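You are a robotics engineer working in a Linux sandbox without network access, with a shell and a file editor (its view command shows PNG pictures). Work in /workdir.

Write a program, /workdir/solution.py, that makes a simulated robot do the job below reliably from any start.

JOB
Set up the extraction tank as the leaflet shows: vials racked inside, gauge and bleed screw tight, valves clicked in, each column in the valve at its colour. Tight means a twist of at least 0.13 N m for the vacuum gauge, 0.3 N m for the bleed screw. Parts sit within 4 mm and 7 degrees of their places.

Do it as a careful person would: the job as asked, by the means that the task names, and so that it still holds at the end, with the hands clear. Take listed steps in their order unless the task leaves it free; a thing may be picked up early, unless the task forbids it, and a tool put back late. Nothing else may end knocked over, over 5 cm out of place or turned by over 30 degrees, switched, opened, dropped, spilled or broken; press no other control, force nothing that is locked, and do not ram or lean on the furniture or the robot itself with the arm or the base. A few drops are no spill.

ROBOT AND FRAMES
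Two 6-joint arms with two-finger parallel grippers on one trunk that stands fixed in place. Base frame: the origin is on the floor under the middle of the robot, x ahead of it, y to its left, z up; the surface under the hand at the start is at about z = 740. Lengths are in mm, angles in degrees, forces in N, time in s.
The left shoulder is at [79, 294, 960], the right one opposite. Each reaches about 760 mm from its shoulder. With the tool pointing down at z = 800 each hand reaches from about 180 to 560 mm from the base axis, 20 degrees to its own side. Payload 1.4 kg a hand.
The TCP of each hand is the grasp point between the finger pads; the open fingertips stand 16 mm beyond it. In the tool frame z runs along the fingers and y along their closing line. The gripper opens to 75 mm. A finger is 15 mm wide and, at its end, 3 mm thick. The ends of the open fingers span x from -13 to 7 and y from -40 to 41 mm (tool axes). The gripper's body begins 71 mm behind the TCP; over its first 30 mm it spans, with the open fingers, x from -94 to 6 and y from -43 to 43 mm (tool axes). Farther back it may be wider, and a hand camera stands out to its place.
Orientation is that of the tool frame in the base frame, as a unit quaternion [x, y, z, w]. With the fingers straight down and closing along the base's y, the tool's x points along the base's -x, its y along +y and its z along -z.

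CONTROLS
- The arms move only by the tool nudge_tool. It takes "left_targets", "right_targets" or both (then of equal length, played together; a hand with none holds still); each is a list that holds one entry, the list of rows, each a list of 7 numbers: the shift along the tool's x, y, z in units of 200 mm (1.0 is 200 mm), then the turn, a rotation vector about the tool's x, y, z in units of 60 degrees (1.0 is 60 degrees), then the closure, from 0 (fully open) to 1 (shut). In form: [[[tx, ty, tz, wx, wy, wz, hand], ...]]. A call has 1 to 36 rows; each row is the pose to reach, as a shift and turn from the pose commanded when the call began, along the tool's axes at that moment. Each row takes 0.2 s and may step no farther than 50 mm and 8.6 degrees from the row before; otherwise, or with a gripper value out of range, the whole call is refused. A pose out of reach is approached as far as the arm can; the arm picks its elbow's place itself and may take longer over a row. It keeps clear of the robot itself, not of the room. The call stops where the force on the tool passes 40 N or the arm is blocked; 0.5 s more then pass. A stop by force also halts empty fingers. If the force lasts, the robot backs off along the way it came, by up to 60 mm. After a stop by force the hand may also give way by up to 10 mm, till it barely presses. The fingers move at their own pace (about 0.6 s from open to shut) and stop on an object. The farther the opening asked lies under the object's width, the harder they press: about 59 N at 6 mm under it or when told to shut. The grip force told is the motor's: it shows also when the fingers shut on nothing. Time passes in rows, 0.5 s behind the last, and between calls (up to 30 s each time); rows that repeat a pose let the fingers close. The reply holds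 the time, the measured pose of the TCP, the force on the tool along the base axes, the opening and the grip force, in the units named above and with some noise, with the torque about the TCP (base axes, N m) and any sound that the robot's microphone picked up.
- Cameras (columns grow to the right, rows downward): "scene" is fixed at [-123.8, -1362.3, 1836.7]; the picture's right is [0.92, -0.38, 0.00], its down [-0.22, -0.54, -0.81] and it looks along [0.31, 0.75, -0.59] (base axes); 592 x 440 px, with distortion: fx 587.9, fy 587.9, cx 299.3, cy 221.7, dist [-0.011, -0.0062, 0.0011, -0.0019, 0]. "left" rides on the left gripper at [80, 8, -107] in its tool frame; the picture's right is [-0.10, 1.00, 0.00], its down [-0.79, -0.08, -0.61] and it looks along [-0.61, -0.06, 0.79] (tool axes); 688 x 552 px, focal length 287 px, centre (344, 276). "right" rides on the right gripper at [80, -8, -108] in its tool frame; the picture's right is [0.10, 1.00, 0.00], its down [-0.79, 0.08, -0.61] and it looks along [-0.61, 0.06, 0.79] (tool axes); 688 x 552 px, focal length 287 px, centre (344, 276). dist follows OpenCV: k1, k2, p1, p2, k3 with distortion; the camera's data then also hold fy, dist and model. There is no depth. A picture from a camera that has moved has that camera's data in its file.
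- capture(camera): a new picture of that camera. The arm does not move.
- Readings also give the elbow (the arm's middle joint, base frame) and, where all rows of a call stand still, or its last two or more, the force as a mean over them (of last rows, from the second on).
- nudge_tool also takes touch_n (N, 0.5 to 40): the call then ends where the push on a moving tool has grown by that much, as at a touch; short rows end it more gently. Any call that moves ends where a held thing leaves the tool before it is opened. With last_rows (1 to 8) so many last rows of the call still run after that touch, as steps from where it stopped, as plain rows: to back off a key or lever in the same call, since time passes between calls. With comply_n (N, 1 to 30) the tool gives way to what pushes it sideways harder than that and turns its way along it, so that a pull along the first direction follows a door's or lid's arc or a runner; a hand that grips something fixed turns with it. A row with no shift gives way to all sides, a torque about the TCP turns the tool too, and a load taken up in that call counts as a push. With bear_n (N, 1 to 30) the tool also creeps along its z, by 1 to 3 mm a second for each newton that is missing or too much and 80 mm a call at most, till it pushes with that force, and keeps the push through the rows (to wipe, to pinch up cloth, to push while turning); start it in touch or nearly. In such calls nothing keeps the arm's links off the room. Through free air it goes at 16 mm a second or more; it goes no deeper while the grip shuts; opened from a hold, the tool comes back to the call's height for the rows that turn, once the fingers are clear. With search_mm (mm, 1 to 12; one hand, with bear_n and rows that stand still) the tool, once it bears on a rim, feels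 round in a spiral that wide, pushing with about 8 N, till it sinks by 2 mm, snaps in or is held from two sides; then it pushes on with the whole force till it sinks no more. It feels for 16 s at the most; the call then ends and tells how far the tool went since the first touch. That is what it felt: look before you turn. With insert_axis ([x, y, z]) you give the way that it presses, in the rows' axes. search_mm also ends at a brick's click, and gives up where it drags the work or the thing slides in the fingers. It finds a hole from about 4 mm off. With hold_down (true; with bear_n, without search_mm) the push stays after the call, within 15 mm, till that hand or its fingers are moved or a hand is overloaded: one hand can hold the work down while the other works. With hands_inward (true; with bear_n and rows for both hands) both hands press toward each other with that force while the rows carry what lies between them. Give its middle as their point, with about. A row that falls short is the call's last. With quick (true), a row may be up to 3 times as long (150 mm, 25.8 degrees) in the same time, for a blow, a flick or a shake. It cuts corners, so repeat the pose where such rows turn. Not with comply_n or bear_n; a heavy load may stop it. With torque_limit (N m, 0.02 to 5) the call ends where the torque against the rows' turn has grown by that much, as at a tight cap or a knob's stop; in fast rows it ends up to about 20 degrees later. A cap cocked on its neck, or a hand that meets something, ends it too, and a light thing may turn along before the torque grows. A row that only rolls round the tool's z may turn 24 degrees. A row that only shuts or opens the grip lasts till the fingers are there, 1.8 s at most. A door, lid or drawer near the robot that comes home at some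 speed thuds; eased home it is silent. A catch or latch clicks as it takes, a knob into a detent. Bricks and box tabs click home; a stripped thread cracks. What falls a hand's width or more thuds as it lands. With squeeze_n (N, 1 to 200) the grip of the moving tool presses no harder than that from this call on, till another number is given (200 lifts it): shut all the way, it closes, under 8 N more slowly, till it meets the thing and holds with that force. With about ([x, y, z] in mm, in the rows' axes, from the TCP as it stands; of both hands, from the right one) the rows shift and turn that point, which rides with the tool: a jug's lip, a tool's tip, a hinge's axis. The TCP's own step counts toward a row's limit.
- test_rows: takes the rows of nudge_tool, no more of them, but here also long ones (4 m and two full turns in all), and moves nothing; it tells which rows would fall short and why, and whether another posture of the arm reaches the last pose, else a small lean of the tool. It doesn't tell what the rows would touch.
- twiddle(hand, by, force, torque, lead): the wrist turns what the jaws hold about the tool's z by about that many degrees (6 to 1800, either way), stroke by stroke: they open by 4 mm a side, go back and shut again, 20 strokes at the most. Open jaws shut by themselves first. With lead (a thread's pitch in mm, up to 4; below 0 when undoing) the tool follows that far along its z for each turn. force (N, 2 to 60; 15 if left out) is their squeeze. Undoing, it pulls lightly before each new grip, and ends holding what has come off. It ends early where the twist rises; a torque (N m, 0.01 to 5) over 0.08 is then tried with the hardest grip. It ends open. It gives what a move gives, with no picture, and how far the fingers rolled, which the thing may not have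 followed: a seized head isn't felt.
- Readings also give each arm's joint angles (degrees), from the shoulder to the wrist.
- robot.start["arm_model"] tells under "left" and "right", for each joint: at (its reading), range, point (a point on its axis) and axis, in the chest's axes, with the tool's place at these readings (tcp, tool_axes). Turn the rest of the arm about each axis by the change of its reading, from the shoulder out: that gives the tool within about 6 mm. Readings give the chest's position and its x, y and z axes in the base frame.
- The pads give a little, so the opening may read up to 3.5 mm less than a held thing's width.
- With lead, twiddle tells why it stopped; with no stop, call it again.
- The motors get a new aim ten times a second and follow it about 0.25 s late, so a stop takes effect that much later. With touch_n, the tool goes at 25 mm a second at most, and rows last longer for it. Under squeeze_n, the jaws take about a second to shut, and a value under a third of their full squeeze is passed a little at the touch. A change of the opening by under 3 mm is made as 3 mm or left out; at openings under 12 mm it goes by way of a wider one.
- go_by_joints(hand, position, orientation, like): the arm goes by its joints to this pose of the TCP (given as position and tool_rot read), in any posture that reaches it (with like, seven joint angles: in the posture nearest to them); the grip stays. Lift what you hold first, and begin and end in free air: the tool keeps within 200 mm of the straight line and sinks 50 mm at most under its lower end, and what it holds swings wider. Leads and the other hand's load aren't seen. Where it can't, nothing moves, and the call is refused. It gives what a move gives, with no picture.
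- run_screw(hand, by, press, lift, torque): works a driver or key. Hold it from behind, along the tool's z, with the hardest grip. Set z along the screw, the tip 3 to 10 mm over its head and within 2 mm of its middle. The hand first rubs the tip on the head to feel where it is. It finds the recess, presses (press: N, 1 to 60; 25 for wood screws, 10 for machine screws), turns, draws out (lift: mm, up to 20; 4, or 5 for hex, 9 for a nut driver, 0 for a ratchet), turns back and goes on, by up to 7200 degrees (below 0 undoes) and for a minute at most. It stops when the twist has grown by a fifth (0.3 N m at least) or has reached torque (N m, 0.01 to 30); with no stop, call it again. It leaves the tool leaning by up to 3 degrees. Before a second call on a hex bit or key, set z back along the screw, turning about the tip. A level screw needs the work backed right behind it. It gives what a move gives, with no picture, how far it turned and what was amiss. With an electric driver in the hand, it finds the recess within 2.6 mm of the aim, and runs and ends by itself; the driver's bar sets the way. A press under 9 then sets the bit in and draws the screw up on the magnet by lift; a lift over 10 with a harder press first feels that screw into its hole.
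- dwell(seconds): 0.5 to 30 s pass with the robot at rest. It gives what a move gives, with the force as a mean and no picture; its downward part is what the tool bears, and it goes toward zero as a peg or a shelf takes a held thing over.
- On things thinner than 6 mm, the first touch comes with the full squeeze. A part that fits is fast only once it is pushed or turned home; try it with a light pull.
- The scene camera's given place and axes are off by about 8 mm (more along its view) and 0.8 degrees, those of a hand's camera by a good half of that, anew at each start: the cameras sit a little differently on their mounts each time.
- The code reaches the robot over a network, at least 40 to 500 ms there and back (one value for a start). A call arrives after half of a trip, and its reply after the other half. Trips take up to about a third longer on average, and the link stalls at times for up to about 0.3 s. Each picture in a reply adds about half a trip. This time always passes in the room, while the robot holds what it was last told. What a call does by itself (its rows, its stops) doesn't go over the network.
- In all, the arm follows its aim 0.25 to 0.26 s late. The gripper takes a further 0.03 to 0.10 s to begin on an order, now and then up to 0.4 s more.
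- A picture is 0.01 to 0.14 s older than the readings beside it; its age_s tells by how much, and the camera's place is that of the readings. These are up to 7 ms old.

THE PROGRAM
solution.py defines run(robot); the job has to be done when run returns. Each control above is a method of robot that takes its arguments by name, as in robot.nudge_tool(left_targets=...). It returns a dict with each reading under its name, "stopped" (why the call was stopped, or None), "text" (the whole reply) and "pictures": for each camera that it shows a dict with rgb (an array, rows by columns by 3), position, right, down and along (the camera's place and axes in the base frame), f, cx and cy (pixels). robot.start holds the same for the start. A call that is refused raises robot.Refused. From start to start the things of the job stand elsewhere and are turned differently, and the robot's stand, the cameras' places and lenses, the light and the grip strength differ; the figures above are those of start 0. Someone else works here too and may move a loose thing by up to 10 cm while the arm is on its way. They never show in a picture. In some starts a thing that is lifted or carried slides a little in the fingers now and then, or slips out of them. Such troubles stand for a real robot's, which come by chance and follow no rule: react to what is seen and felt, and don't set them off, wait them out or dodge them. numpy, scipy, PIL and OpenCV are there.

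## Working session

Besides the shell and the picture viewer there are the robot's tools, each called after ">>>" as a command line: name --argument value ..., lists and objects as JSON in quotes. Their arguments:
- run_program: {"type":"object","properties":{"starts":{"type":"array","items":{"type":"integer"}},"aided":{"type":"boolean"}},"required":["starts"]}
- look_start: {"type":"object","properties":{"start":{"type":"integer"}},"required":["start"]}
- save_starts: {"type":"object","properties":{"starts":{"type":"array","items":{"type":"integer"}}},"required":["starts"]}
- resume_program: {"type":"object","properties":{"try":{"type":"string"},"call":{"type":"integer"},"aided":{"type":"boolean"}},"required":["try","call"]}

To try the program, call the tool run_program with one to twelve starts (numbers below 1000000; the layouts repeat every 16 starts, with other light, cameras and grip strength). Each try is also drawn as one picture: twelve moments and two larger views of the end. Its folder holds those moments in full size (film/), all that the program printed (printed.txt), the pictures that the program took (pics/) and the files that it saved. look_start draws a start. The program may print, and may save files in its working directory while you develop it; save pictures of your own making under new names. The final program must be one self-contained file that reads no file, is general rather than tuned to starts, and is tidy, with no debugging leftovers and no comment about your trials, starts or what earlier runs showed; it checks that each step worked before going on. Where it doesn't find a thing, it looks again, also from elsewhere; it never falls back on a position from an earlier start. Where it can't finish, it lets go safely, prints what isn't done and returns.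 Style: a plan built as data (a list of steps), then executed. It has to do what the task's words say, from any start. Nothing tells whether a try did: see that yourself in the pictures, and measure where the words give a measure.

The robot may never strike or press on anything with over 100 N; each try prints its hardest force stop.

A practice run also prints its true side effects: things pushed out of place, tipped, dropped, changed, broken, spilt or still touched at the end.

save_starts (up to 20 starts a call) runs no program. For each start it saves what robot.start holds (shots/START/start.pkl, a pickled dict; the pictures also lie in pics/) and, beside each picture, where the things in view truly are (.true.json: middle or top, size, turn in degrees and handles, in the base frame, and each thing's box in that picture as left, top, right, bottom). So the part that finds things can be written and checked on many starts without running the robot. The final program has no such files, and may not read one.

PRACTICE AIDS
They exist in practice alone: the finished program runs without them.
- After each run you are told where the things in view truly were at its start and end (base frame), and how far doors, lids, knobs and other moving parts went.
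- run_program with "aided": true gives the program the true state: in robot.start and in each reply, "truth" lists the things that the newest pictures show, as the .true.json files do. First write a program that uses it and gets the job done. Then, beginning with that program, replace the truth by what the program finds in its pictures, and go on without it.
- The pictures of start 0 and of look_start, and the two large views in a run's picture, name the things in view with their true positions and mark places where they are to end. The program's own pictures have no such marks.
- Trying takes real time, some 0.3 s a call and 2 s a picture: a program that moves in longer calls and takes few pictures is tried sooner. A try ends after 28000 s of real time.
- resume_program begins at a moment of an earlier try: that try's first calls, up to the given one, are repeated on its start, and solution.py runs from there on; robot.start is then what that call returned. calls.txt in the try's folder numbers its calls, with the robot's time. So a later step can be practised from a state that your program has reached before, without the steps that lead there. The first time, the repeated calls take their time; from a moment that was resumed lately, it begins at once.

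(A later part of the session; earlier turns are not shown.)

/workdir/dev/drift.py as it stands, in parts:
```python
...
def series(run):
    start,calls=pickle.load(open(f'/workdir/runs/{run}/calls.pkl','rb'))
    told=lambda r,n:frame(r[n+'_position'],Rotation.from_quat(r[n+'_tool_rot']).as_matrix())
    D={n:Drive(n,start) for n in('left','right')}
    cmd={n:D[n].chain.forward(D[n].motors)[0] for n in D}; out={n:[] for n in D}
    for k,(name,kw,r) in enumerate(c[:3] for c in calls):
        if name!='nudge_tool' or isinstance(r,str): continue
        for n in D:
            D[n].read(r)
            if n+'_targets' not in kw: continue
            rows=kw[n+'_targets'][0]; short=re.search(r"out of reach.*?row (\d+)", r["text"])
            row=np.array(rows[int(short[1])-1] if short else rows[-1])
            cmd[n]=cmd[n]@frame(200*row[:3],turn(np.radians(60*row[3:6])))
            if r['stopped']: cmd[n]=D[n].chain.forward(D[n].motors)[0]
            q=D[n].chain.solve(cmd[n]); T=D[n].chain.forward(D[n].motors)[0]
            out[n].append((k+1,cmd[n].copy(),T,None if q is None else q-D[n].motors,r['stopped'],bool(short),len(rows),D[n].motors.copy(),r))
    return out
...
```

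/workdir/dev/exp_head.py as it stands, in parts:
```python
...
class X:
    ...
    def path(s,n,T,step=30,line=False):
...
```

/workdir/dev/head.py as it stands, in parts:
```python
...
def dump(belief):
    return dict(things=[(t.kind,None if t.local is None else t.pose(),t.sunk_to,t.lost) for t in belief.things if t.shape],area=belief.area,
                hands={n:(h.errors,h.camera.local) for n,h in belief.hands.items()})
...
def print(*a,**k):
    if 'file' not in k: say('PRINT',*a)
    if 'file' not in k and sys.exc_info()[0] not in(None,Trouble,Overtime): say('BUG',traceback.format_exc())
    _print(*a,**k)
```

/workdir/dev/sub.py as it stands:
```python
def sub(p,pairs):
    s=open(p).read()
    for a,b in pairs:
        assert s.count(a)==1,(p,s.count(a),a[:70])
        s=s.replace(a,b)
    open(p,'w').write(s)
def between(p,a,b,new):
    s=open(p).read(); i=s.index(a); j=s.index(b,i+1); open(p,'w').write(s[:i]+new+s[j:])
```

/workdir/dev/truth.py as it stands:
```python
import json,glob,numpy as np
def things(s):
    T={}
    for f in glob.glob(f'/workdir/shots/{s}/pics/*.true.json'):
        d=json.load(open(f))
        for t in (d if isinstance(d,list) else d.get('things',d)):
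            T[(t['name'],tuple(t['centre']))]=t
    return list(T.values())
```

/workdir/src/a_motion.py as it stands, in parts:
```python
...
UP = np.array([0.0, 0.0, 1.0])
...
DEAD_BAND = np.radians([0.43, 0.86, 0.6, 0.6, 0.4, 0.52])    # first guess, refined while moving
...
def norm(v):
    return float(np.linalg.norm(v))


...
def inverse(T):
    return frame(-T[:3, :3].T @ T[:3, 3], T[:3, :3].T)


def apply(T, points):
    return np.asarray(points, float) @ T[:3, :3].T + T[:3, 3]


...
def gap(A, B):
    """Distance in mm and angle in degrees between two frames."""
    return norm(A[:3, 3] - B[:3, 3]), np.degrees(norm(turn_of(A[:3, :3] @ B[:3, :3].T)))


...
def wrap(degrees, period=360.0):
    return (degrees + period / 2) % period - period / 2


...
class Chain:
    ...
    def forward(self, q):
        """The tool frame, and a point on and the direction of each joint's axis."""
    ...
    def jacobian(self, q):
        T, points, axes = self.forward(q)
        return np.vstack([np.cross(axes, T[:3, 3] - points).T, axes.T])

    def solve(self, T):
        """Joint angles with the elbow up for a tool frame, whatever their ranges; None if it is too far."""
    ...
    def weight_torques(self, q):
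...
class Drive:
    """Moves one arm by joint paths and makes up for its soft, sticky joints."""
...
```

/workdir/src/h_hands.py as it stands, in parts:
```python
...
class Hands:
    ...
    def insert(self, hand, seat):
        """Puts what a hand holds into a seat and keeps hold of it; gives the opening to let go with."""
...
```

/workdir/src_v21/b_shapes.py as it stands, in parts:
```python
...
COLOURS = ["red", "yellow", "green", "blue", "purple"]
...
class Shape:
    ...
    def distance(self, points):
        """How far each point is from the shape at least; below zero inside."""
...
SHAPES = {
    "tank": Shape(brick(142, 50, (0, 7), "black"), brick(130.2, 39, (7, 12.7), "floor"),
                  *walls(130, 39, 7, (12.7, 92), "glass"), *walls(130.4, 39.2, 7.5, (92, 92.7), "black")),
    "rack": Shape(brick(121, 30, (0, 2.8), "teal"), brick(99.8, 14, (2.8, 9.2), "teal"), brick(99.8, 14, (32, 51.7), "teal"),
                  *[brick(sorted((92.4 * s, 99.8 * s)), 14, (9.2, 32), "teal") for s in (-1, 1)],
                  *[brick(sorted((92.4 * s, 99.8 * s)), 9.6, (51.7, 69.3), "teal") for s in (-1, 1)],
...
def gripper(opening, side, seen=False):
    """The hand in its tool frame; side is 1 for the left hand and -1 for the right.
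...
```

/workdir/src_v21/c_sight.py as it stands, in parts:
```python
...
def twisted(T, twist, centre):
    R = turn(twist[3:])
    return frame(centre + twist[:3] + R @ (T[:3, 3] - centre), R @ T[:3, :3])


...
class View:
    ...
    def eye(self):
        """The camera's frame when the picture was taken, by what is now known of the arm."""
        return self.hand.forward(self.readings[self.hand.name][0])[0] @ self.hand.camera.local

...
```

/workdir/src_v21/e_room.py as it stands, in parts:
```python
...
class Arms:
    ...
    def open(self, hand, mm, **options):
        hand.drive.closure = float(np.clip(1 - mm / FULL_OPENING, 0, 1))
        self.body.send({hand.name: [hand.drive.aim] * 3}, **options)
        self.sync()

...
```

```bash
cd /workdir; sed -n 1,260p src/f_eyes.py
```

```text
# ---------------------------------------------------------------- looking

PARTS = {"lid": 1, "rack": 1, "tank": 1, "strip": 2, "tray": 1, "vial": 5, "gauge": 1, "screw": 1, "valve": 5,
         **dict.fromkeys(COLOURS, 1)}
SIGHT = np.array([-0.34, 0.0, 0.94])              # a line of sight that passes under the fingers, in the tool frame

EVERYWHERE = [[-np.inf] * 2, [np.inf] * 2]
SWINGS = [0, -8, 8, -16, 16, -24, 24]             # degrees by which a long thing may have swung between the pads

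# Looks for the left hand, mirrored for the right: where to (the later ones from the lid), yaw, pitch and height of the hand.
FIRST_LOOKS = [((450, 50), -22, 8, 230), ((350, 60), -55, 0, 230), ((520, 40), -20, 25, 230), ((430, -60), -45, 10, 230),
               ((430, 200), 0, 10, 230)]
ROUND_LOOKS = [((-60, 265), 0, 10, 165), ((105, 255), -15, 20, 160), ((20, 160), -60, 20, 165), ((-60, 290), 35, 15, 170),
               ((20, 70), -5, 30, 180)]
EXTRA_LOOKS = [((150, 170), -10, 30, 160), ((-150, 170), -70, 5, 160), ((0, 230), -100, 10, 160), ((60, 340), 20, 25, 180),
               ((-110, 330), 70, 10, 170), ((-130, 0), -30, 5, 160), ((130, 0), -35, 35, 170)]


class Eyes:
    """Takes pictures and keeps the belief in step with them."""

    def __init__(self, body, belief, arms):
        self.body, self.belief, self.arms = body, belief, arms
        self.parts = {kind: [belief.add(kind) for _ in range(count)] for kind, count in PARTS.items()}
        self.random = np.random.default_rng(0)

    def snap(self, hand):
        picture = self.body.robot.capture(camera=hand.name)["pictures"][hand.name]
        return View(self.belief, hand, picture, self.body.readings())

    def vantage(self, hand, target, yaw, pitch, height):
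        """A posture from which a point is well in view: the asked one, or else one in easier reach or one farther off."""
        R = tool((0, 0, 0), yaw, pitch)[:3, :3]
        place, sight = target - R @ hand.camera.local[:3, 3], R @ SIGHT
        place += sight * (BENCH + height - place[2]) / sight[2]
        easy = hand.chain.points[0] + 300 * unit((target - hand.chain.points[0]) * [1, 1, 0])
        easy = np.array([max(easy[0], 300), easy[1], 950])
        room = Room(self.belief, hand)
        for spot in (*np.linspace(place, easy, 25), *np.linspace(place, place - 150 * sight, 11)[1:]):
            q = hand.solve(frame(spot, R))
            if q is not None and hand.leeway(q) > 3 and room.passage(q, FULL_OPENING) > 15:
                return q
        return None

    def views_of(self, hand, looks, origin=(0, 0, 0)):
        """Pictures from a list of looks that is given for the left hand."""
        for (x, y), yaw, pitch, height in looks:
            self.arms.park(self.belief.other(hand))
            target = np.array([origin[0] + x, origin[1] + hand.side * y, max(origin[2], BENCH + 10)])
            q = self.vantage(hand, target, hand.side * yaw, pitch, height)
            if q is not None:
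                self.arms.travel(hand, q, None if hand.held else FULL_OPENING)
                yield self.snap(hand)

    def absorb(self, view, doubt=None, moving=True):
        """Fits all known things that a picture shows; gives the share of each one's edges that is there."""
        belief, camera, shares = self.belief, view.hand.camera, {}
        belief.advance(view.readings)
        for thing in sorted(belief.known(), key=lambda thing: -thing.shape.radius):
            if norm(thing.middle() - camera.pose()[:3, 3]) > (600 if thing.big else 420):
                continue
            wide = belief.doubt(thing, camera) + spread(1.5, 0.4 if thing.big else 2) if doubt is None else doubt
            fit = Fit(view, thing, thing.pose(), wide, belief.scene(thing))
            if thing is view.hand.held and (fit.support < 0.75 or belief.surprise(fit) > 20):
                fit = self.fit_slid(view, fit)
            if fit.amount > (25 if thing.big else 8):
                behind_glass = thing.root().kind == "tank" and thing.kind in ("rack", "vial")
                shares[thing] = fit.support + 0.15 * behind_glass
                if fit.support > 0.55:
                    jolted = belief.surprise(fit) > 30
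                    if moving and thing.parent is None:
                        belief.loosen(thing, resting_doubt(thing, 2 if jolted else 0.1, 0.3), thing.middle())
                    elif moving and jolted and fit.support > 0.65:
                        belief.loosen(thing, seated_doubt(thing, 1.5), thing.middle())
                    if belief.surprise(fit) < 40:
                        belief.update(fit)
        return shares

    def fit_slid(self, view, fit):
        """Tries whether a held thing has slid or swung in the fingers; gives the fit to go by."""
        belief, thing, cov = self.belief, fit.thing, self.belief.cov.copy()
        pads, closing = view.hand.pose()[:3, 3], view.hand.pose()[:3, 1]
        surprising = fit.support > 0.72 and belief.surprise(fit) > 20
        belief.loosen(thing, spread([5, 1, 5], [4, 4, 2]) if thing.big else grip_doubt(5, 12), pads)
        doubt = fit.doubt + belief.doubt(thing, view.hand.camera)
        swings = SWINGS if thing.big else [0] if fit.support > 0.6 else 2 * np.array(SWINGS[:5])
        swung = [twisted(thing.pose(), np.r_[0, 0, 0, np.radians(angle) * closing], pads) for angle in swings]
        slid = max((Fit(view, thing, T, doubt, belief.scene(thing)) for T in swung), key=lambda fit: fit.support)
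        # A slide along the line of sight hardly shows, so it takes more proof.
        unseen = abs(slid.moved[:3] @ unit(thing.middle() - fit.eye[:3, 3])) * (not thing.big)
        if surprising or slid.support > max(0.7 - 0.1 * thing.big, fit.support + 0.1 + 0.015 * unseen):
            belief.loosen(thing, grip_doubt(0, 12 * thing.big), pads)
            return max(fit, slid, key=lambda fit: fit.support)
        belief.cov = cov
        return fit

    def check_ends(self, view, thing):
        """From afar a valve, a column or the screw looks much the same end for end; tries which way round it is."""
        belief, (_, margin, least), flip = self.belief, ENDS[thing.kind], end_for_end(thing.kind)
        doubt = belief.doubt(thing, view.hand.camera) + spread(1.5, 3)
        same, flipped = (Fit(view, thing, thing.pose() @ T, doubt, belief.scene(thing)) for T in (np.eye(4), flip))
        surplus = flipped.support - same.support - margin
        if surplus > 0 and flipped.support > 0.72 - 0.4 * surplus and min(same.amount, flipped.amount) > least:
            thing.local = thing.local @ flip
            belief.reset(thing, 0.0)
            belief.loosen(thing, spread(1.5, 3), thing.middle())

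    def slide_of(self, views, thing, mover, axis, slides):
        """How far some pictures show a thing to have slid with a mover; it is tried at several slides along an axis."""
        belief, start, along, rated = self.belief, mover.local, np.r_[axis, 0, 0, 0], [(0.45, 0.0)]
        scatter = spread(1.5, 0.4 + 2 * axis[2]) + 5.5 ** 2 * np.outer(along, along)
        for slide in slides:
            mover.local, fits = shifted(start, slide * axis), []
            for view in views:
                belief.advance(view.readings)
                fits.append(Fit(view, thing, thing.pose(), belief.doubt(thing, view.hand.camera) + scatter, belief.scene(thing)))
            amounts, supports, moves = np.array([(fit.amount, fit.support, fit.moved @ along) for fit in fits]).T
            if amounts.sum() > (25 if thing.big else 12) and supports.any():
                rated.append((np.average(supports, weights=amounts) - 0.07 * (slide != 0),
                              slide + np.average(moves, weights=amounts * supports)))
        mover.local = start
        return max(rated)[1]

    def has_come_along(self, hand, host):
        """Whether a host has been drawn up by the thing that was to be lifted out of it."""
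        return self.slide_of([self.snap(hand)], host, host, UP, range(0, 60, 12)) > 6

    def slide(self, views, thing):
        """A long thing pushed along its length looks much the same, and so does a vial at any height in its hole.

        Gives what has moved in such a way and by how much, or None."""
        if thing.big:
            axis = unit(thing.pose()[:3, 0] * [1, 1, 0])
            slide = self.slide_of(views, thing, thing.root(), axis, SLOTS)
            return (thing.root(), slide * axis) if abs(slide) > 8 else None
        if thing.kind == "vial" and thing.parent is not None:
            bottom = 5 - thing.local[2, 3]
            slide = max(bottom, self.slide_of(views, thing, thing, UP, [mm for mm in range(-36, 48, 12) if mm > bottom - 8]))
            return (thing, slide * UP) if abs(slide) > (5 if len(views) > 1 else 11) else None
        return None

    def look(self, hand, wanted=None):
        if hand.held:
            self.belief.loosen(hand.held, grip_doubt(0.6, 1.2), hand.pose()[:3, 3])
        view = self.snap(hand)
        if wanted is not None and self.slide([view], wanted):
            return {wanted: 0.0}
        for thing in self.belief.known():
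            loose = thing.parent is None and is_reversible(thing.kind, thing.pose()) if thing.kind in COLOURS else not thing.fast
            if thing.kind in ENDS and loose and norm(thing.middle() - view.eye()[:3, 3]) < 230:
                self.check_ends(view, thing)
        shares = self.absorb(view)
        for thing, share in shares.items():
            thing.misses = thing.misses + 1 if share < (0.55 if isinstance(thing.parent, Hand) else 0.3) else 0
        return shares

    def side_look(self, hand, place):
        """Has the other hand look from the side at what a hand holds over a place."""
        belief, seer, foot = self.belief, self.belief.other(hand), hand.held.pose()[:3, 3]
        points, own = np.array([place + 2 * UP, foot + 3 * UP, hand.held.middle()]), unit(foot - hand.camera.pose()[:3, 3])
        scene, options = belief.scene(hand.held), []
        for yaw, pitch in product(range(-110, 31, 20), (20, 42)):
            q = self.vantage(seer, foot, seer.side * yaw, pitch, foot[2] - BENCH + 125 - pitch)
            if q is not None:
                eye = seer.forward(q)[0] @ seer.camera.local
                rays, way = unit(points - eye[:3, 3]), norm(foot - eye[:3, 3])
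                hidden = cast(scene + [(seer.shape, seer.forward(q)[0])], eye[:3, 3], rays)[0] < way - 25
                if not hidden[1] and (rays @ eye[:3, 2] > 0.8).all():
                    options.append((norm(cross(own, rays[1])) * norm(rays[1, :2]) / way / (1 + hidden.sum()), q))
        if options:
            self.arms.travel(seer, max(options, key=lambda option: option[0])[1], FULL_OPENING)
            belief.loosen(hand.held, grip_doubt(0.8, 1.5), hand.pose()[:3, 3])
            self.look(seer)
            self.arms.park(seer)

    def nearest_hand(self, place):
        """The hand on the side of a place, unless that one is holding something."""
        hand = self.belief.hands["left" if place[1] > 0 else "right"]
        return self.belief.other(hand) if hand.held else hand

    def circle(self, hand, thing, place=None):
        """Pictures of a thing, or of a place on it, from the three sides with the nearest and most open view."""
        place, options, views = thing.middle() if place is None else place, [], []
        self.arms.park(self.belief.other(hand))
        points, scene = apply(thing.pose(), thing.shape.extremes), [] if thing.big else self.belief.scene(thing, hand)
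        points = (points + thing.middle()) / 2
        for yaw in (0, -55, 55, -100, 100, -145, 145):
            q = self.vantage(hand, place, heading(place - hand.chain.points[0]) + yaw, 15 if yaw else 10, place[2] - BENCH + 140)
            if q is not None:
                eye = hand.forward(q)[0] @ hand.camera.local
                way, askance = norm(place - eye[:3, 3]), np.degrees(np.arccos(unit(place - eye[:3, 3]) @ eye[:3, 2]))
                hidden = np.mean(cast(scene, eye[:3, 3], unit(points - eye[:3, 3]))[0] < np.linalg.norm(points - eye[:3, 3], axis=1) - 3)
                options.append((way / 100 + 2 * hidden + max(0, askance - 25) / 8 + abs(yaw) / 200, yaw, q))
        for _, _, q in sorted(sorted(options, key=lambda option: option[0])[:3], key=lambda option: option[1]):
            self.arms.travel(hand, q, None if hand.held else FULL_OPENING)
            views.append(self.snap(hand))
        return views

    def sights(self, views, **options):
        """Takes in some pictures; gives for each the shares of the things that it shows."""
        sights = [self.absorb(view, **options) for view in views]
        self.arms.sync()
        return sights

    def review(self, wanted):
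        """Looks for any loose thing that the last pictures have failed to show, and for a wanted one if it is lost."""
        for thing in self.belief.known():
            if thing.misses > 1 and thing.parent is None and thing is not wanted:
                self.relocate(thing, far=False)
        if wanted.local is None:
            self.comb(wanted, self.belief.hands["right"])
        elif wanted.root().lost:
            self.relocate(wanted.root())

    def relocate(self, thing, hand=None, far=True):
        """Looks for a thing that may not be where it is believed to be: first close by, then all over the bench."""
        belief, last = self.belief, thing.middle()
        hand, thing.misses = hand or self.nearest_hand(last), 0
        views, doubted = self.circle(hand, thing), not thing.lost
        if doubted and (slide := self.slide(views, thing)):
            mover, shift = slide
            belief.put(mover, shifted(mover.pose(), shift), resting_doubt(mover, 4) if mover.big else seated_doubt(mover, 2), mover.parent)
        sights = self.sights(views)
        if doubted and not is_shown(thing, sights) and thing.parent is not None:
            if is_shown(thing.root(), sights) or is_shown(thing.parent, sights):
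                belief.loosen(thing, seated_doubt(thing, 4), last)
            else:
                self.relocate(thing.root(), hand)
                views = self.circle(hand, thing)
            sights = self.sights(views)
        if thing.lost or not is_shown(thing, sights):
            belief.lose(thing)
            before = thing.local
            found = self.seek(thing, views, within(last[:2] + [[-130], [130]])) and self.bears_out(thing, views)
            if far and not found:
                self.comb(thing, hand)
            elif not found:
                thing.local = before
                thing.lost = not (thing.big and doubted)
        self.arms.sync()

    def comb(self, thing, hand):
        """Looks for a lost thing all over the job's part of the bench."""
        belief, views, phantoms = self.belief, [], []
        origin = np.r_[self.random.uniform(-40, 40, 2) + [belief.area[:, 0].mean(), self.parts["lid"][0].middle()[1]], 0]
        for (looks, farther), seer in product(((ROUND_LOOKS, 0), (EXTRA_LOOKS, 50)), (hand, belief.other(hand))):
            for view in self.views_of(seer, looks, origin):
                self.absorb(view)
                views = views[-9:] + [view]
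            box = belief.area + [[0, -130 - farther], [60 + farther, 130 + farther]]
            box[0, 0] = belief.edge + 8 - 2 * farther
            for _ in range(2):
                if not self.seek(thing, views, within(box, phantoms)):
                    break
                phantoms.append(thing.middle()[:2])
                if self.bears_out(thing, views):
                    return
        self.arms.sync()
        raise Trouble("the %s is nowhere to be seen" % thing.name)
```

```bash
sleep 560; cat /tmp/whole.log; ls /tmp/w/*.pkl
```

```text
023_start80 1045 1046
Trying again, since the valve doesn't go into the strip.
021_start106 1109 1110
021_start86 951 952
Trying again, since the fingers don't get round the green column.
021_start76 912 913
021_start49 920 921
/tmp/w/021_start106.pkl
/tmp/w/021_start49.pkl
/tmp/w/021_start76.pkl
/tmp/w/021_start86.pkl
/tmp/w/023_start80.pkl
```

```bash
cd /workdir; cat > dev/lagfit.py <<'E'
import sys; sys.path.insert(0,'/workdir/dev')
from rep import *
def load():
    D=[]
    for f in sorted(glob.glob('/tmp/w/*.pkl')):
        run=os.path.basename(f)[:-4]; EV=pickle.load(open(f,'rb')); start=pickle.load(open(f'/workdir/runs/{run}/calls.pkl','rb'))[0]
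        for n in('left','right'):
            d=Drive(n,start); ch=d.chain; seq=[]
            for e in EV:
                if e['n']!=n: continue
                if e['stop'] and not e['done']: seq.append(dict(kind='stop',C=ch.forward(e['motors'])[0],motors=e['motors'],why=e['stop'],k=e['k1'])); continue
                if e['path'] is None: continue
                inc=inverse(ch.forward(e['aim0'])[0])@ch.forward(e['aim'])[0]
                miss=gap(e['told'],ch.forward(e['path'][-1])[0])[0]
                seq.append(dict(kind='short' if not e['done'] else 'free' if miss<e['slop'] else 'other',inc=inc,way=e['way'],q=e['q'],travel=np.abs(e['q']-e['before']).max(),J=ch.jacobian(e['q']),P=ch.forward(e['q'])[0][:3,3],
                    k=e['k1'],old=ch.forward(e['q'])[0][:3,3]-ch.forward(e['path'][-1])[0][:3,3],sure=e['slop']==np.inf,held=e['held'] and e['held'][0],tau=ch.weight_torques(e['q']),aim=e['aim'],moved=np.abs(e['q']-e['before']),dq=e['q']-e['path'][-1]))
            D.append((run,n,ch,d.motors.copy(),seq))
    return D
if __name__=='__main__':
    D=load(); pickle.dump(D,open('/tmp/lag.pkl','wb'))
    for run,n,ch,m0,seq in D:
        pre=[]
        for s in seq:
            if s['kind'] in('stop','short'): break
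            if s['kind']=='free' and s['sure'] and s['held'] not in('rack','lid'): pre.append(s)
        y=np.degrees([s['aim']-s['q'] for s in pre]); w=np.array([s['way'] for s in pre]); o=[]
        for j in range(6):
            A=np.c_[np.ones(len(y)),w[:,j]]; c=np.linalg.lstsq(A,y[:,j],rcond=None)[0]; o.append('%5.2f %4.2f ±%.2f'%(*c,np.std(y[:,j]-A@c)))
        print(run[4:].ljust(9),n[0],'%3d'%len(pre),' | '.join(o))
E
python dev/lagfit.py
```

```text
start106  l  79  0.01 0.33 ±0.20 |  0.65 0.88 ±1.53 | -0.65 0.49 ±1.08 | -0.34 0.57 ±1.76 | -0.57 0.65 ±0.68 | -0.08 0.41 ±0.31
start106  r  81 -0.04 0.34 ±0.10 |  0.05 0.87 ±0.22 | -0.32 0.45 ±0.30 |  0.08 0.62 ±0.21 |  0.03 0.48 ±0.18 |  0.01 0.30 ±0.15
start49   l  63 -0.19 0.31 ±0.33 |  0.05 1.06 ±0.43 | -0.10 0.19 ±0.55 | -0.13 0.45 ±0.42 |  0.02 0.52 ±0.23 | -0.12 0.35 ±0.28
start49   r  72  0.01 0.32 ±0.11 | -0.04 0.85 ±0.23 | -0.28 0.46 ±0.27 |  0.11 0.59 ±0.32 |  0.00 0.46 ±0.18 |  0.02 0.33 ±0.18
start76   l  98 -0.38 0.26 ±0.29 |  0.48 0.87 ±0.53 | -0.63 0.51 ±0.76 |  0.13 0.57 ±0.47 | -0.02 0.40 ±0.17 | -0.19 0.37 ±0.20
start76   r  72  0.02 0.36 ±0.10 | -0.05 0.93 ±0.21 | -0.23 0.49 ±0.26 |  0.07 0.54 ±0.22 | -0.02 0.45 ±0.15 |  0.07 0.45 ±0.16
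start86   l  99 -1.06 0.14 ±0.74 |  1.08 0.86 ±1.14 | -1.48 0.97 ±2.15 |  0.26 0.70 ±1.27 | -0.02 0.51 ±0.26 | -0.46 0.54 ±0.50
start86   r  75  0.12 0.32 ±0.15 |  0.04 0.82 ±0.22 | -0.20 0.48 ±0.33 | -0.01 0.55 ±0.22 |  0.07 0.43 ±0.15 |  0.08 0.26 ±0.22
start80   l  57 -0.17 0.38 ±0.29 |  0.01 0.92 ±0.35 | -0.55 0.32 ±0.62 |  0.18 0.68 ±0.39 |  0.00 0.35 ±0.20 | -0.18 0.32 ±0.29
start80   r  79 -0.07 0.38 ±0.14 | -0.11 0.88 ±0.25 | -0.16 0.52 ±0.34 |  0.08 0.59 ±0.30 |  0.04 0.59 ±0.19 | -0.07 0.39 ±0.19
```

```bash
cd /workdir; cat /tmp/whole.log | grep -v Trying; python dev/lagfit.py > /dev/null; cat > dev/lagtune.py <<'E'
import sys; sys.path.insert(0,'/workdir/dev')
from rep import *
D=pickle.load(open('/tmp/lag.pkl','rb'))
ORG=np.array([350,0,900.])
def lever(P):
    d=P-ORG; A=np.eye(6); A[:3,3:]=np.array([[0,d[2],-d[1]],[-d[2],0,d[0]],[d[1],-d[0],0]]); return A
def runf(p,detail=False):
    E=[]; O=[]; tag=[]
    for run,n,ch,m0,seq in D:
        C=ch.forward(m0)[0]; x=np.r_[np.zeros(6),np.zeros(6),DEAD_BAND*p['band0']]; P=np.zeros((18,18)); P[6:12,6:12]=np.diag(np.radians(p['bias'])**2); P[12:,12:]=np.diag((p['bandsd']*DEAD_BAND)**2)
        def unsettle(q,s):
            G=np.linalg.solve(lever(ch.forward(q)[0][:3,3]),ch.jacobian(q))*np.radians(s); P[:6,:6]+=G@G.T
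        unsettle(m0,p['start']); since=0; why='start'
        for s in seq:
            if s['kind']=='stop':
                C=s['C']; P[:6]=0; P[:,:6]=0; unsettle(s['motors'],p['stop']); since=0; why=s['why']; continue
            C=C@s['inc']; aim=ch.solve(C)
            if aim is None: aim=s['aim']; bad=True
            else: bad=False; aim=s['q']+wrap(aim-s['q'],2*np.pi)
            if s['kind']=='short': unsettle(s['q'],p['short']); since=0; why='short'; continue
            if s['kind']!='free' or bad or np.abs(aim-s['q']).max()>.5: continue
            keep=np.exp(-p['forget']*(min(s['travel'],1)+p['floor'])); x[6:12]*=keep; P[6:12]*=keep; P[:,6:12]*=keep; P[6:12,6:12]+=np.diag(np.radians(p['bias'])**2*(1-keep**2)); P[12:,12:]+=np.eye(6)*p['bandq']**2
            unsettle(s['q'],p['walk'])
            G=np.linalg.solve(s['J'],lever(s['P'])); H=np.c_[-G,np.eye(6),np.diag(s['way'])]; r=aim-s['q']-H@x
            # what the miss would have been: my own aim error plus the unexplained part
            e=s['J']@r; since+=1
            if s['held'] not in('rack','lid'): E.append(e); O.append(s['old']); tag.append((s['sure'],s['travel'],since,run,n,s['k'],why))
            R=np.diag(np.radians(p['noise'])**2)
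            K=P@H.T@np.linalg.inv(H@P@H.T+R); x=x+K@r; P-=K@H@P; P[:]=(P+P.T)/2
            x[12:]=np.clip(x[12:],.2*DEAD_BAND,2.5*DEAD_BAND)
            C=twisted(C,x[:6],ORG); x[:6]=0
    E=np.linalg.norm(np.array(E)[:,:3],axis=1); O=np.linalg.norm(O,axis=1); long=np.array([t[1]>.25 for t in tag]); sure=np.array([t[0] for t in tag]); since=np.array([t[2] for t in tag])
    if detail:
        for nm,m in(('long',long&(since>1)),('short',~long&sure&(since>1)),('fine',~sure&(since>1)),('first',since==1),('second',since==2)):
            print(nm,m.sum(),'new',np.percentile(E[m],[50,90,99,100]).round(1),'old',np.percentile(O[m],[50,90,99,100]).round(1))
        for i in np.argsort(-E)[:12]: print(round(E[i],1),round(O[i],1),tag[i][:6],tag[i][6][:60])
    m=since>1
    return np.mean(np.minimum(E[m],12)**1.5)**(1/1.5)
P0=dict(band0=.85,bandsd=.3,bias=np.array([.15,.25,.35,.25,.15,.15]),start=np.array([.5,1,1,1,.7,.7]),stop=np.array([.7,1,1,2,2,2.]),short=np.ones(6)*1.,forget=1.5,floor=.1,bandq=.0002,walk=np.ones(6)*.01,noise=np.array([.08,.12,.15,.15,.1,.1]))
if __name__=='__main__': print(runf(P0,True))
E
python dev/lagtune.py
```

```text
023_start80 1045 1046
021_start106 1109 1110
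021_start86 951 952
021_start76 912 913
021_start49 920 921
023_start89 1036 1037
long 935 new [ 2.1  5.1  9.3 17.9] old [ 3.5  9.2 19.7 31.9]
short 766 new [ 2.2  5.7  9.1 44.6] old [ 2.7  7.5 11.7 33.5]
fine 607 new [ 1.3  3.   6.2 13.5] old [1.5 3.6 5.1 6.2]
first 44 new [ 2.2  6.6 30.1 42.7] old [ 2.2  6.4 21.7 26.9]
second 34 new [ 2.4  5.7  9.4 10. ] old [ 3.6  7.9 14.9 18.1]
44.6 28.4 (True, np.float64(0.022938654411970183), 108, '021_start106', 'left', 922) start
42.7 4.7 (True, np.float64(0.02422943606000827), 1, '021_start106', 'left', 925) stopped in row 4 (left hand): the force on the tool passed i
39.3 33.5 (True, np.float64(0.006767573862057841), 106, '021_start106', 'left', 920) start
17.9 12.6 (True, np.float64(1.890643584594566), 105, '021_start106', 'left', 918) start
17.0 18.8 (True, np.float64(0.09944011588651891), 15, '023_start80', 'left', 78) start
13.9 11.7 (True, np.float64(1.0269234764638857), 22, '021_start49', 'left', 78) start
13.5 2.1 (False, np.float64(0.09883563552137276), 4, '021_start106', 'left', 928) stopped in row 4 (left hand): the force on the tool passed i
13.4 14.7 (True, np.float64(0.1292393878172462), 1, '021_start86', 'right', 649) stopped in row 3 (right hand): the force on the tool passed 
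13.1 13.7 (True, np.float64(0.14652247534176654), 1, '021_start76', 'right', 670) stopped in row 3 (right hand): the force on the tool passed 
13.0 13.8 (True, np.float64(0.04580764231758794), 95, '021_start106', 'left', 853) start
12.9 11.2 (True, np.float64(0.07382161457237879), 1, '023_start80', 'left', 751) stopped in row 5 (left hand): the arm was blocked; the comma
12.0 14.7 (True, np.float64(0.06561948274824958), 3, '021_start106', 'left', 927) stopped in row 4 (left hand): the force on the tool passed i
2.7890485349540586
```

```bash
cd /workdir; cat > /tmp/t2.py <<'E'
import sys; sys.path.insert(0,'/workdir/dev')
from lagtune import *
p=dict(P0); best=runf(p); t0=time.time()
for rnd in range(2):
  for k in ['bias','forget','floor','noise','start','stop','walk','bandq','bandsd','band0','short']:
    for f in((1.5,1/1.5) if k!='band0' else (1.15,1/1.15)):
        ok=False
        while time.time()-t0<400:
            q=dict(p); q[k]=p[k]*f; v=runf(q)
            if v<best-.002: best,p,ok=v,q,True
            else: break
        if ok: break
print(best,{k:np.round(v,4).tolist() for k,v in p.items()}); runf(p,True); pickle.dump(p,open('/tmp/p.pkl','wb'))
E
OPENBLAS_NUM_THREADS=1 timeout 560 python /tmp/t2.py
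```

```text
2.6143798861434093 {'band0': 0.85, 'bandsd': 0.3, 'bias': [0.0296, 0.0494, 0.0691, 0.0494, 0.0296, 0.0296], 'start': [0.5, 1.0, 1.0, 1.0, 0.7, 0.7], 'stop': [0.7, 1.0, 1.0, 2.0, 2.0, 2.0], 'short': [1.0, 1.0, 1.0, 1.0, 1.0, 1.0], 'forget': 1.5, 'floor': 0.1, 'bandq': 0.0001, 'walk': [0.015, 0.015, 0.015, 0.015, 0.015, 0.015], 'noise': [0.08, 0.12, 0.15, 0.15, 0.1, 0.1]}
long 935 new [ 2.1  4.7  8.5 18.1] old [ 3.5  9.2 19.7 31.9]
short 766 new [ 2.   5.   9.1 55.9] old [ 2.7  7.5 11.7 33.5]
fine 607 new [ 1.4  3.1  6.8 11.3] old [1.5 3.6 5.1 6.2]
first 44 new [ 2.3  6.8 17.6 19.7] old [ 2.2  6.4 21.7 26.9]
second 34 new [2.4 5.3 9.1 9.4] old [ 3.6  7.9 14.9 18.1]
55.9 28.4 (True, np.float64(0.022938654411970183), 108, '021_start106', 'left', 922) start
47.5 33.5 (True, np.float64(0.006767573862057841), 106, '021_start106', 'left', 920) start
20.3 7.9 (True, np.float64(0.02051058162342101), 109, '021_start106', 'left', 923) start
19.7 4.7 (True, np.float64(0.02422943606000827), 1, '021_start106', 'left', 925) stopped in row 4 (left hand): the force on the tool passed i
18.9 11.9 (True, np.float64(0.007654112078499642), 107, '021_start106', 'left', 921) start
18.1 12.6 (True, np.float64(1.890643584594566), 105, '021_start106', 'left', 918) start
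14.8 14.7 (True, np.float64(0.1292393878172462), 1, '021_start86', 'right', 649) stopped in row 3 (right hand): the force on the tool passed 
14.3 18.8 (True, np.float64(0.09944011588651891), 15, '023_start80', 'left', 78) start
13.4 13.7 (True, np.float64(0.14652247534176654), 1, '021_start76', 'right', 670) stopped in row 3 (right hand): the force on the tool passed 
12.9 11.7 (True, np.float64(1.0269234764638857), 22, '021_start49', 'left', 78) start
12.2 13.8 (True, np.float64(0.04580764231758794), 95, '021_start106', 'left', 853) start
11.6 11.2 (True, np.float64(0.07382161457237879), 1, '023_start80', 'left', 751) stopped in row 5 (left hand): the arm was blocked; the comma
```

```bash
cd /workdir; cat /tmp/whole.log | grep -v Trying | wc -l; python dev/lagfit.py > /dev/null; cat > /tmp/t3.py <<'E'
import sys; sys.path.insert(0,'/workdir/dev')
from lagtune import *
rows=[]
for run,n,ch,m0,seq in D:
    segs=[[]]
    for s in seq:
        if s['kind'] in('stop','short'): segs.append([])
        elif s['kind']=='free' and s['held'] not in('rack','lid') and s['q'][2]-ch.low[2]>.25: segs[-1].append(s)
    segs=[g for g in segs if len(g)>12]; N=len(segs); A=[];y=[];S=[]
    for i,g in enumerate(segs):
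        for s in g:
            H=np.zeros((6,6*N+6)); H[:,6*i:6*i+6]=-np.linalg.solve(s['J'],lever(s['P'])); H[:,-6:]=np.diag(s['way']); A.append(H); y.append(s['aim']-s['q']); S.append(s)
    A=np.vstack(A); y=np.concatenate(y); w=np.ones(len(y))
    for _ in range(5):
        c=np.linalg.lstsq(A*w[:,None],y*w,rcond=None)[0]; r=y-A@c; w=1/np.sqrt(1+(r/.004)**2)
    print(run[4:].ljust(9),n[0],'band',np.degrees(c[-6:]).round(2),'res',np.degrees(r.reshape(-1,6).std(0)).round(2),'D0',c[:3].round(1),np.degrees(c[3:6]).round(1))
    for s,rr in zip(S,r.reshape(-1,6)): rows.append((rr,c[-6:],s))
pickle.dump(rows,open('/tmp/rows.pkl','wb'))
R=np.degrees([r for r,b,s in rows]); B=np.degrees([b for r,b,s in rows]); W=np.array([s['way'] for r,b,s in rows]); T=np.array([s['tau'] for r,b,s in rows]); M=np.degrees([s['moved'] for r,b,s in rows]); L=np.array([s['travel'] for r,b,s in rows])
for j in range(6):
    o=[]
    for lo,hi in((0,.1),(.1,.3),(.3,1),(1,3),(3,10),(10,30),(30,400)):
        m=(M[:,j]>=lo)&(M[:,j]<hi); z=(R[m,j]*W[m,j]+B[m,j])/B[m,j]; o.append('%4d %.2f±%.2f'%(m.sum(),np.median(z),z.std()))
    X=np.c_[np.ones(len(R)),T[:,j],W[:,j],W[:,j]*np.abs(T[:,j])]; c=np.linalg.lstsq(X,R[:,j],rcond=None)[0]
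    print(j,' | '.join(o),'  tau',T[:,j].mean().round(1),T[:,j].std().round(1),c.round(3),R[:,j].std().round(2),(R[:,j]-X@c).std().round(2))
E
OPENBLAS_NUM_THREADS=1 python /tmp/t3.py
```

```text
7
start106  l band [0.31 0.93 0.52 0.5  0.45 0.26] res [0.17 1.06 0.6  1.2  0.51 0.29] D0 [-2.2  1.8 -2.3] [0.8 0.3 0.4]
start106  r band [0.33 0.86 0.42 0.62 0.49 0.28] res [0.11 0.33 0.39 0.33 0.18 0.19] D0 [-0.9  0.1 -0.7] [-0.   0.1  0. ]
start127  l band [0.3  0.9  0.5  0.6  0.41 0.32] res [0.4  0.5  0.68 0.49 0.24 0.3 ] D0 [-0.7  0.3  0.6] [-0.   0.1 -0. ]
start127  r band [0.32 0.85 0.47 0.51 0.56 0.43] res [0.13 0.28 0.34 0.29 0.21 0.18] D0 [-0.5 -0.4 -1.5] [-0.1  0.2 -0. ]
start49   l band [0.34 1.05 0.23 0.57 0.48 0.27] res [0.25 0.4  0.43 0.4  0.2  0.23] D0 [-1.8 -1.9  1.5] [-0.2 -0.1 -0.1]
start49   r band [0.33 0.78 0.46 0.67 0.43 0.32] res [0.11 0.27 0.31 0.3  0.19 0.17] D0 [-0.6 -0.1 -0.9] [-0.   0.1 -0. ]
start76   l band [0.3  0.96 0.4  0.53 0.39 0.34] res [0.26 0.43 0.49 0.35 0.15 0.19] D0 [-3.8 -2.7  1.7] [-0.1  0.  -0.3]
start76   r band [0.36 0.87 0.5  0.57 0.44 0.42] res [0.1  0.27 0.29 0.25 0.18 0.15] D0 [-0.7 -0.4 -1. ] [-0.1  0.1  0. ]
start86   l band [0.29 0.86 0.39 0.63 0.41 0.39] res [0.55 0.72 1.1  0.57 0.18 0.32] D0 [-12.5  -6.3   2.5] [-0.1  0.3 -0.8]
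start86   r band [0.34 0.81 0.49 0.55 0.43 0.29] res [0.12 0.24 0.32 0.26 0.16 0.19] D0 [-0.4 -0.8 -0.4] [ 0.   0.1 -0. ]
start80   l band [0.32 0.9  0.36 0.63 0.31 0.29] res [0.22 0.32 0.48 0.36 0.22 0.25] D0 [-2.  -0.9 -1.3] [-0.   0.3  0. ]
start80   r band [0.39 0.88 0.51 0.59 0.55 0.4 ] res [0.23 0.38 0.55 0.43 0.27 0.23] D0 [-0.4  0.5 -1. ] [-0.   0.1 -0. ]
start89   l band [0.39 0.92 0.48 0.53 0.4  0.26] res [0.12 0.32 0.31 0.3  0.19 0.18] D0 [ 0.3  0.  -0.9] [0.  0.1 0.1]
start89   r band [0.4  0.81 0.44 0.52 0.51 0.28] res [0.12 0.28 0.35 0.29 0.23 0.19] D0 [-0.6 -0.3 -1.1] [-0.1  0.1 -0.1]
0  819 0.97±0.55 |  483 0.97±0.77 |  223 1.00±0.67 |  137 0.88±0.61 |  162 1.09±0.98 |  186 1.03±0.85 |  532 1.05±0.83   tau 0.0 0.0 [0.03 0.   0.01 0.  ] 0.23 0.23
1  162 0.89±0.37 |  166 0.91±0.70 |  279 1.02±0.55 |  681 1.08±0.53 |  619 1.01±0.40 |  348 0.94±0.38 |  287 0.96±0.55   tau 9.2 2.7 [-0.02 -0.   -0.47  0.05] 0.45 0.42
2   87 1.07±0.89 |  137 0.92±0.91 |  338 1.07±0.95 |  561 1.02±1.27 |  742 1.05±1.08 |  368 0.99±0.96 |  309 0.62±1.51   tau 5.3 0.6 [-0.12  0.02 -0.31  0.06] 0.49 0.49
3   36 0.95±0.64 |   80 1.07±2.36 |  225 0.96±1.20 |  386 0.98±0.92 | 1119 1.04±0.60 |  453 0.93±0.64 |  243 0.94±0.60   tau 0.6 0.3 [-0.05  0.04 -0.04  0.06] 0.46 0.46
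4  745 0.96±0.44 |  423 0.93±0.44 |  329 1.00±0.67 |  188 1.00±0.61 |  193 1.02±0.51 |  486 1.08±0.50 |  178 1.16±0.58   tau 0.0 0.1 [ 0.01 -0.05 -0.01  0.2 ] 0.24 0.24
5  714 0.95±0.68 |  461 0.88±0.59 |  312 0.92±0.66 |   68 0.98±0.77 |  124 0.91±0.51 |  211 1.05±0.76 |  652 1.30±0.75   tau 0.0 0.0 [    0.02 -3997.28     0.03 -7407.62] 0.22 0.22
```

```bash
cd /workdir; cat > /tmp/t4.py <<'E'
import sys; sys.path.insert(0,'/workdir/dev')
from lagtune import *
for run,n,ch,m0,seq in D:
    if run not in('021_start86','021_start76','023_start80') or n!='left': continue
    oth=[q for r,m,c,mm,q in D if r==run and m!=n][0]; print(run,n,'other stops',[s['k'] for s in oth if s['kind']=='stop'],'own',[s['k'] for s in seq if s['kind'] in('stop','short')])
    o=[]
    for s in seq:
        if s['kind']=='free' and norm(s['P']-[280,450,1003])<25 and s['travel']>.3: o.append('%d %s'%(s['k'],np.degrees(s['aim']-s['q']-s['way']*np.radians([.33,.9,.45,.57,.45,.3])).round(1)))
    print('\n'.join(o))
calls=pickle.load(open('/workdir/runs/021_start86/calls.pkl','rb'))[1]; last=None
for k,c in enumerate(calls):
    if c[0]=='nudge_tool' and not isinstance(c[2],str) and 'left_targets' not in c[1]:
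        p=np.array(c[2]['left_position'])
        if last is not None and norm(p-last)>.6: print(k+1,p,p-last,c[2]['stopped'])
    if c[0]=='nudge_tool' and not isinstance(c[2],str): last=np.array(c[2]['left_position'])
E
OPENBLAS_NUM_THREADS=1 python /tmp/t4.py | cut -c1-200
```

```text
021_start76 left other stops [334, 459, 465, 666] own []
1 [-0.2  0.2  0.1 -0.1 -0.1 -0.1]
27 [ 0.2 -0.4 -0.5  0.1  0.1  0.1]
75 [-0.1  0.1 -1.   0.4  0.1 -0.1]
134 [-0.1  0.1 -1.   0.2  0.1 -0.1]
276 [ 0.1 -0.4 -0.1  0.   0.2  0.1]
357 [ 0.  -0.1 -0.2 -0.2 -0.  -0. ]
505 [-0.1 -0.  -0.4 -0.1 -0.1  0. ]
543 [ 0.2  0.1 -0.1 -0.4 -0.1  0. ]
590 [-0.1 -0.1 -0.7 -0.2 -0.2 -0.2]
602 [-0.1  0.2  0.  -0.4 -0.1 -0.1]
631 [ 0.   0.1  0.1 -0.1 -0.1 -0. ]
712 [-0.1  0.6 -0.9 -0.4  0.2  0.2]
741 [-0.1  0.6 -0.5 -0.3  0.3  0.1]
796 [-0.   0.4 -0.4 -0.5 -0.1 -0. ]
811 [ 0.   0.9 -0.6 -0.3  0.   0. ]
906 [-0.1  0.7 -0.4 -0.3  0.3  0.2]
021_start86 left other stops [344, 350, 490, 496, 578, 645] own []
1 [-0.1  0.3 -0.   0.1  0.1 -0.3]
27 [ 0.  -0.2 -0.3 -0.1  0.1 -0.1]
75 [-0.1 -0.4 -0.1 -0.3 -0.   0. ]
136 [-0.1 -0.3 -0.1 -0.1  0.1 -0.1]
285 [ 0.1 -0.2 -0.4  0.2  0.   0. ]
388 [ 0.1  0.  -1.  -0.1  0.2  0.4]
523 [ 0.3 -0.  -0.6 -0.2  0.2  0.5]
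557 [ 0.   0.3 -1.2 -0.   0.2  0.3]
636 [-0.1  0.6 -1.2 -0.4  0.5  0.4]
670 [-0.3  1.2 -1.4 -0.5 -0.1  0.7]
682 [ 0.   1.3 -1.1 -0.9  0.1  0.9]
767 [-0.1  1.1 -0.9 -0.9  0.2  0.5]
781 [-0.3  1.  -0.9 -1.1  0.   0.6]
808 [-0.2  1.1 -1.  -0.7  0.1  0.4]
854 [-0.3  1.  -0.2 -0.9 -0.1  0.3]
891 [-0.4  1.  -0.9 -0.9  0.1  0.3]
906 [-0.3  1.1 -0.4 -0.6  0.1  0.5]
945 [-0.4  1.3 -1.1 -0.9 -0.1  0.3]
023_start80 left other stops [407, 413, 543, 549] own [748, 1011]
1 [-0.1  0.1 -0.1  0.1  0.  -0. ]
27 [-0.2 -0.1 -1.2  0.1  0.  -0.1]
66 [-0.1 -0.4 -0.5 -0.   0.1 -0.2]
92 [ 0.2  0.1 -1.2  0.2  0.1  0.1]
122 [-0.1 -0.3 -0.1 -0.2 -0.6 -0.2]
169 [ 0.3  0.  -1.4  0.2  0.2  0.4]
189 [-0.  -0.4 -0.6 -0.1 -0.   0. ]
347 [-0.   0.1 -0.1  0.1 -0.1  0.1]
439 [ 0.  -0.  -1.1 -0.3 -0.6 -0.2]
579 [ 0.3  0.4 -0.4 -0.3 -0.6 -0.2]
651 [ 0.   0.  -1.3 -0.5 -0.5 -0.1]
694 [-0.3  0.4 -1.  -0.3 -0.6 -0.5]
764 [-3.5 -2.3  5.7 -4.4 -4.3 -1.8]
805 [-3.3 -1.8  5.6 -4.6 -4.7 -2.1]
858 [-3.1 -1.8  6.2 -4.7 -5.1 -1.8]
960 [-3.2 -2.2  6.4 -5.  -4.  -1.5]
977 [-3.4 -1.6  6.  -4.6 -4.  -1.6]
1000 [-3.4 -1.4  5.3 -4.5 -4.3 -1.7]
1039 [-2.9 -2.5  4.8 -4.2 -3.8 -0.9]
137 [ 280.   443.3 1001. ] [ 0.   0.5 -0.7] None
620 [ 403.3 -148.3  906.3] [-0.2 -0.6  0.9] None
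622 [ 403.2 -148.6  907.3] [-0.1 -0.3  1. ] None
678 [ 281.   451.3 1014.2] [ 0.   0.5 -0.4] None
716 [352.3  49.6 801. ] [ 0.6  0.5 -0.2] None
```

```bash
cd /workdir; python - <<'E'
import sys; sys.path.insert(0,'dev')
from sub import sub
sub('dev/lagfit.py',[("                if e['n']!=n: continue\n","""                if e['n']!=n:
                    if e['stop'] and not e['done'] and not any(o['k1']==e['k1'] and o['n']==n for o in EV):
                        d2=Drive(n,{**start,**calls[e['k1']-1][2]}); seq.append(dict(kind='else',why=e['stop'],C=ch.forward(d2.motors)[0],motors=d2.motors,k=e['k1']))
                    continue
"""),("start=pickle.load(open(f'/workdir/runs/{run}/calls.pkl','rb'))[0]","start,calls=pickle.load(open(f'/workdir/runs/{run}/calls.pkl','rb'))"),("in('stop','short'): break","in('stop','short','else'): break")])
sub('dev/lagtune.py',[("            C=C@s['inc'];","""            if s['kind']=='else':
                w='T' if 'torque' in s['why'] else 'B' if 'blocked' in s['why'] else 'F' if 'force' in s['why'] else 'O'
                if w in p['resets']: C=s['C']; P[:6]=0; P[:,:6]=0; unsettle(s['motors'],p['idle'])
                continue
            C=C@s['inc'];"""),("P0=dict(","P0=dict(resets='',idle=np.ones(6)*.15,gate=1e9,"),
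("            K=P@H.T@np.linalg.inv(H@P@H.T+R);","            S=H@P@H.T+R; S=S*max(1,r@np.linalg.solve(S,r)/p['gate'])\n            K=P@H.T@np.linalg.inv(S);"),
("np.diag(s['way'])]","np.diag(s['way']*(1+p.get('load',0)*np.array([0,1,0,0,0,0])*(abs(s['tau'][1])/9-1)))]")])
E
python dev/lagfit.py >/dev/null; cat > /tmp/t5.py <<'E'
import sys; sys.path.insert(0,'/workdir/dev')
from lagtune import *
print(len(D)); print(set(s['why'][:110] for d in D for s in d[4] if s['kind']=='else' and not any(w in s['why'] for w in('torque','blocked','force'))))
p={**P0,**pickle.load(open('/tmp/p.pkl','rb'))}; p['noise']=np.array([.12,.28,.32,.3,.18,.18]); p['bias']=P0['bias']*.4
for k,vs in(('resets',['','F','FB','FBT','FBO','FBTO']),('gate',[1e9,30,15]),('load',[0,.3,.5,.8]),('walk',[np.ones(6)*w for w in(.003,.015,.04)])):
    r=[runf({**p,k:v}) for v in vs]; p[k]=vs[int(np.argmin(r))]; print(k,np.round(r,3),flush=True)
runf(p,True); pickle.dump(p,open('/tmp/p2.pkl','wb'))
E
OPENBLAS_NUM_THREADS=1 timeout 560 python /tmp/t5.py
```

```text
16
set()
resets [2.69 2.65 2.64 2.62 2.64 2.62]
gate [2.62 2.62 2.61]
load [2.61 2.42 2.35 2.35]
walk [2.36 2.35 2.37]
long 1217 new [ 1.8  3.8  6.2 17.9] old [ 3.5  8.8 19.  37.5]
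short 994 new [ 1.9  4.3  9.5 70.8] old [ 2.7  7.5 12.1 33.5]
fine 807 new [ 1.3  3.1  8.4 17. ] old [1.5 3.7 5.1 6.2]
first 58 new [ 2.5  6.8 14.3 14.8] old [ 2.3  5.5 20.  26.9]
second 44 new [2.2 4.3 8.1 8.9] old [ 3.6  7.9 14.  18.1]
70.8 28.4 (True, np.float64(0.022938654411970183), 108, '021_start106', 'left', 922) start
51.0 33.5 (True, np.float64(0.006767573862057841), 106, '021_start106', 'left', 920) start
38.4 7.9 (True, np.float64(0.02051058162342101), 109, '021_start106', 'left', 923) start
27.6 11.9 (True, np.float64(0.007654112078499642), 107, '021_start106', 'left', 921) start
23.1 21.2 (True, np.float64(0.22213173835671224), 70, '021_start127', 'left', 826) stopped in row 4 (left hand): the torque grew by the amount 
17.9 12.6 (True, np.float64(1.890643584594566), 105, '021_start106', 'left', 918) start
17.0 3.2 (False, np.float64(0.10123637925744311), 64, '021_start127', 'left', 793) stopped in row 4 (left hand): the torque grew by the amount 
16.4 14.4 (True, np.float64(0.07416247043505075), 49, '021_start127', 'left', 694) stopped in row 4 (left hand): the torque grew by the amount 
16.3 18.8 (True, np.float64(0.09944011588651891), 15, '023_start80', 'left', 78) start
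15.7 0.7 (False, np.float64(0.028126382085985724), 65, '021_start127', 'left', 806) stopped in row 4 (left hand): the torque grew by the amount 
14.8 14.7 (True, np.float64(0.1292393878172462), 1, '021_start86', 'right', 649) stopped in row 3 (right hand): the force on the tool passed 
14.0 11.7 (True, np.float64(1.0269234764638857), 22, '021_start49', 'left', 78) start
```

```bash
cd /workdir; cat /tmp/whole.log | grep -v Trying | wc -l; cat > /tmp/t6.py <<'E'
import sys; sys.path.insert(0,'/workdir/dev')
from rep import *
for f in sorted(glob.glob('/tmp/w/*.pkl')):
    EV=[e for e in pickle.load(open(f,'rb')) if e['path'] is not None]; near={}; edge=[]; heavy={}
    for e in EV:
        side=1 if e['n']=='left' else -1
        for kind,T,loose in e['things']:
            if kind in COLOURS and loose and T[2,2]>.9:
                cloud=apply(T,SHAPES[kind].cloud)
                for H in e['T'][::2]+e['T'][-1:]:
                    if norm(H[:3,3]-T[:3,3])>260: continue
                    l=apply(inverse(H),cloud)
                    if np.abs(apply(inverse(H),T[:3,3]+45*UP)[1])<8 and norm((H-T)[:2,3])<14: continue
                    d=gripper(round(e['opening']),side).distance(l); j=d.argmin()
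                    if d[j]<near.get(kind,(16,))[0]: near[kind]=(d[j],e['k1'],l[j].round())
        if e['held'] and e['held'][0] not in('rack','lid') and len(e['path'])>8 and not e['wrench']:
            x=np.array([apply(H@e['held'][1],SHAPES[e['held'][0]].centre) for H in e['T']]); m=x[:,0]-e['edge']
            if m.min()<45: edge.append('%s %d>%d>%d (%.0f%% z%d)'%(e['held'][0][:3],m[0],m.min(),m[-1],100*np.mean(m<45),x[m<45,2].max()-740))
    print(os.path.basename(f)[4:-4],'NEAR','; '.join('%s %.0f @%d %s'%(k[:3],*v) for k,v in near.items()),'\n      EDGE','; '.join(edge))
E
OPENBLAS_NUM_THREADS=1 timeout 560 python /tmp/t6.py
```

```text
8
start106 NEAR gre 7 @856 [-59.  43. -28.] 
      EDGE 
start127 NEAR  
      EDGE 
start49 NEAR blu 9 @549 [ -2.  42. -39.]; red 5 @793 [ 12.  23. -14.]; yel 12 @817 [-92. -16. -50.] 
      EDGE val 44>19>36 (100% z44); val 36>36>124 (29% z145); val 70>36>120 (26% z172); yel 30>30>123 (29% z128)
start59 NEAR red 7 @742 [  9.  50. -83.]; gre 13 @742 [-35.  47. -43.]; pur 7 @802 [ 7. 11. 23.]; yel 13 @838 [ 7. 36. -8.] 
      EDGE val 41>41>119 (28% z146); val 54>34>34 (70% z221); val 35>35>124 (11% z220)
start76 NEAR  
      EDGE 
start86 NEAR red 10 @922 [-0. -7. 26.]; pur 15 @773 [-64.  48. -37.]; yel 8 @824 [-20. -45. -50.] 
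      EDGE 
start80 NEAR red 9 @877 [-10. -30.   2.]; yel 9 @850 [-86. -38. -51.]; blu 16 @874 [11. -9. 32.] 
      EDGE val 28>24>110 (31% z184); yel 8>8>165 (19% z73)
start89 NEAR yel 8 @509 [-102.  -36. -108.]; pur 15 @641 [38. 29. -0.] 
      EDGE val 27>4>166 (52% z154); val 203>35>35 (36% z137); val 40>-56>159 (47% z267); yel 39>39>158 (8% z75)
```

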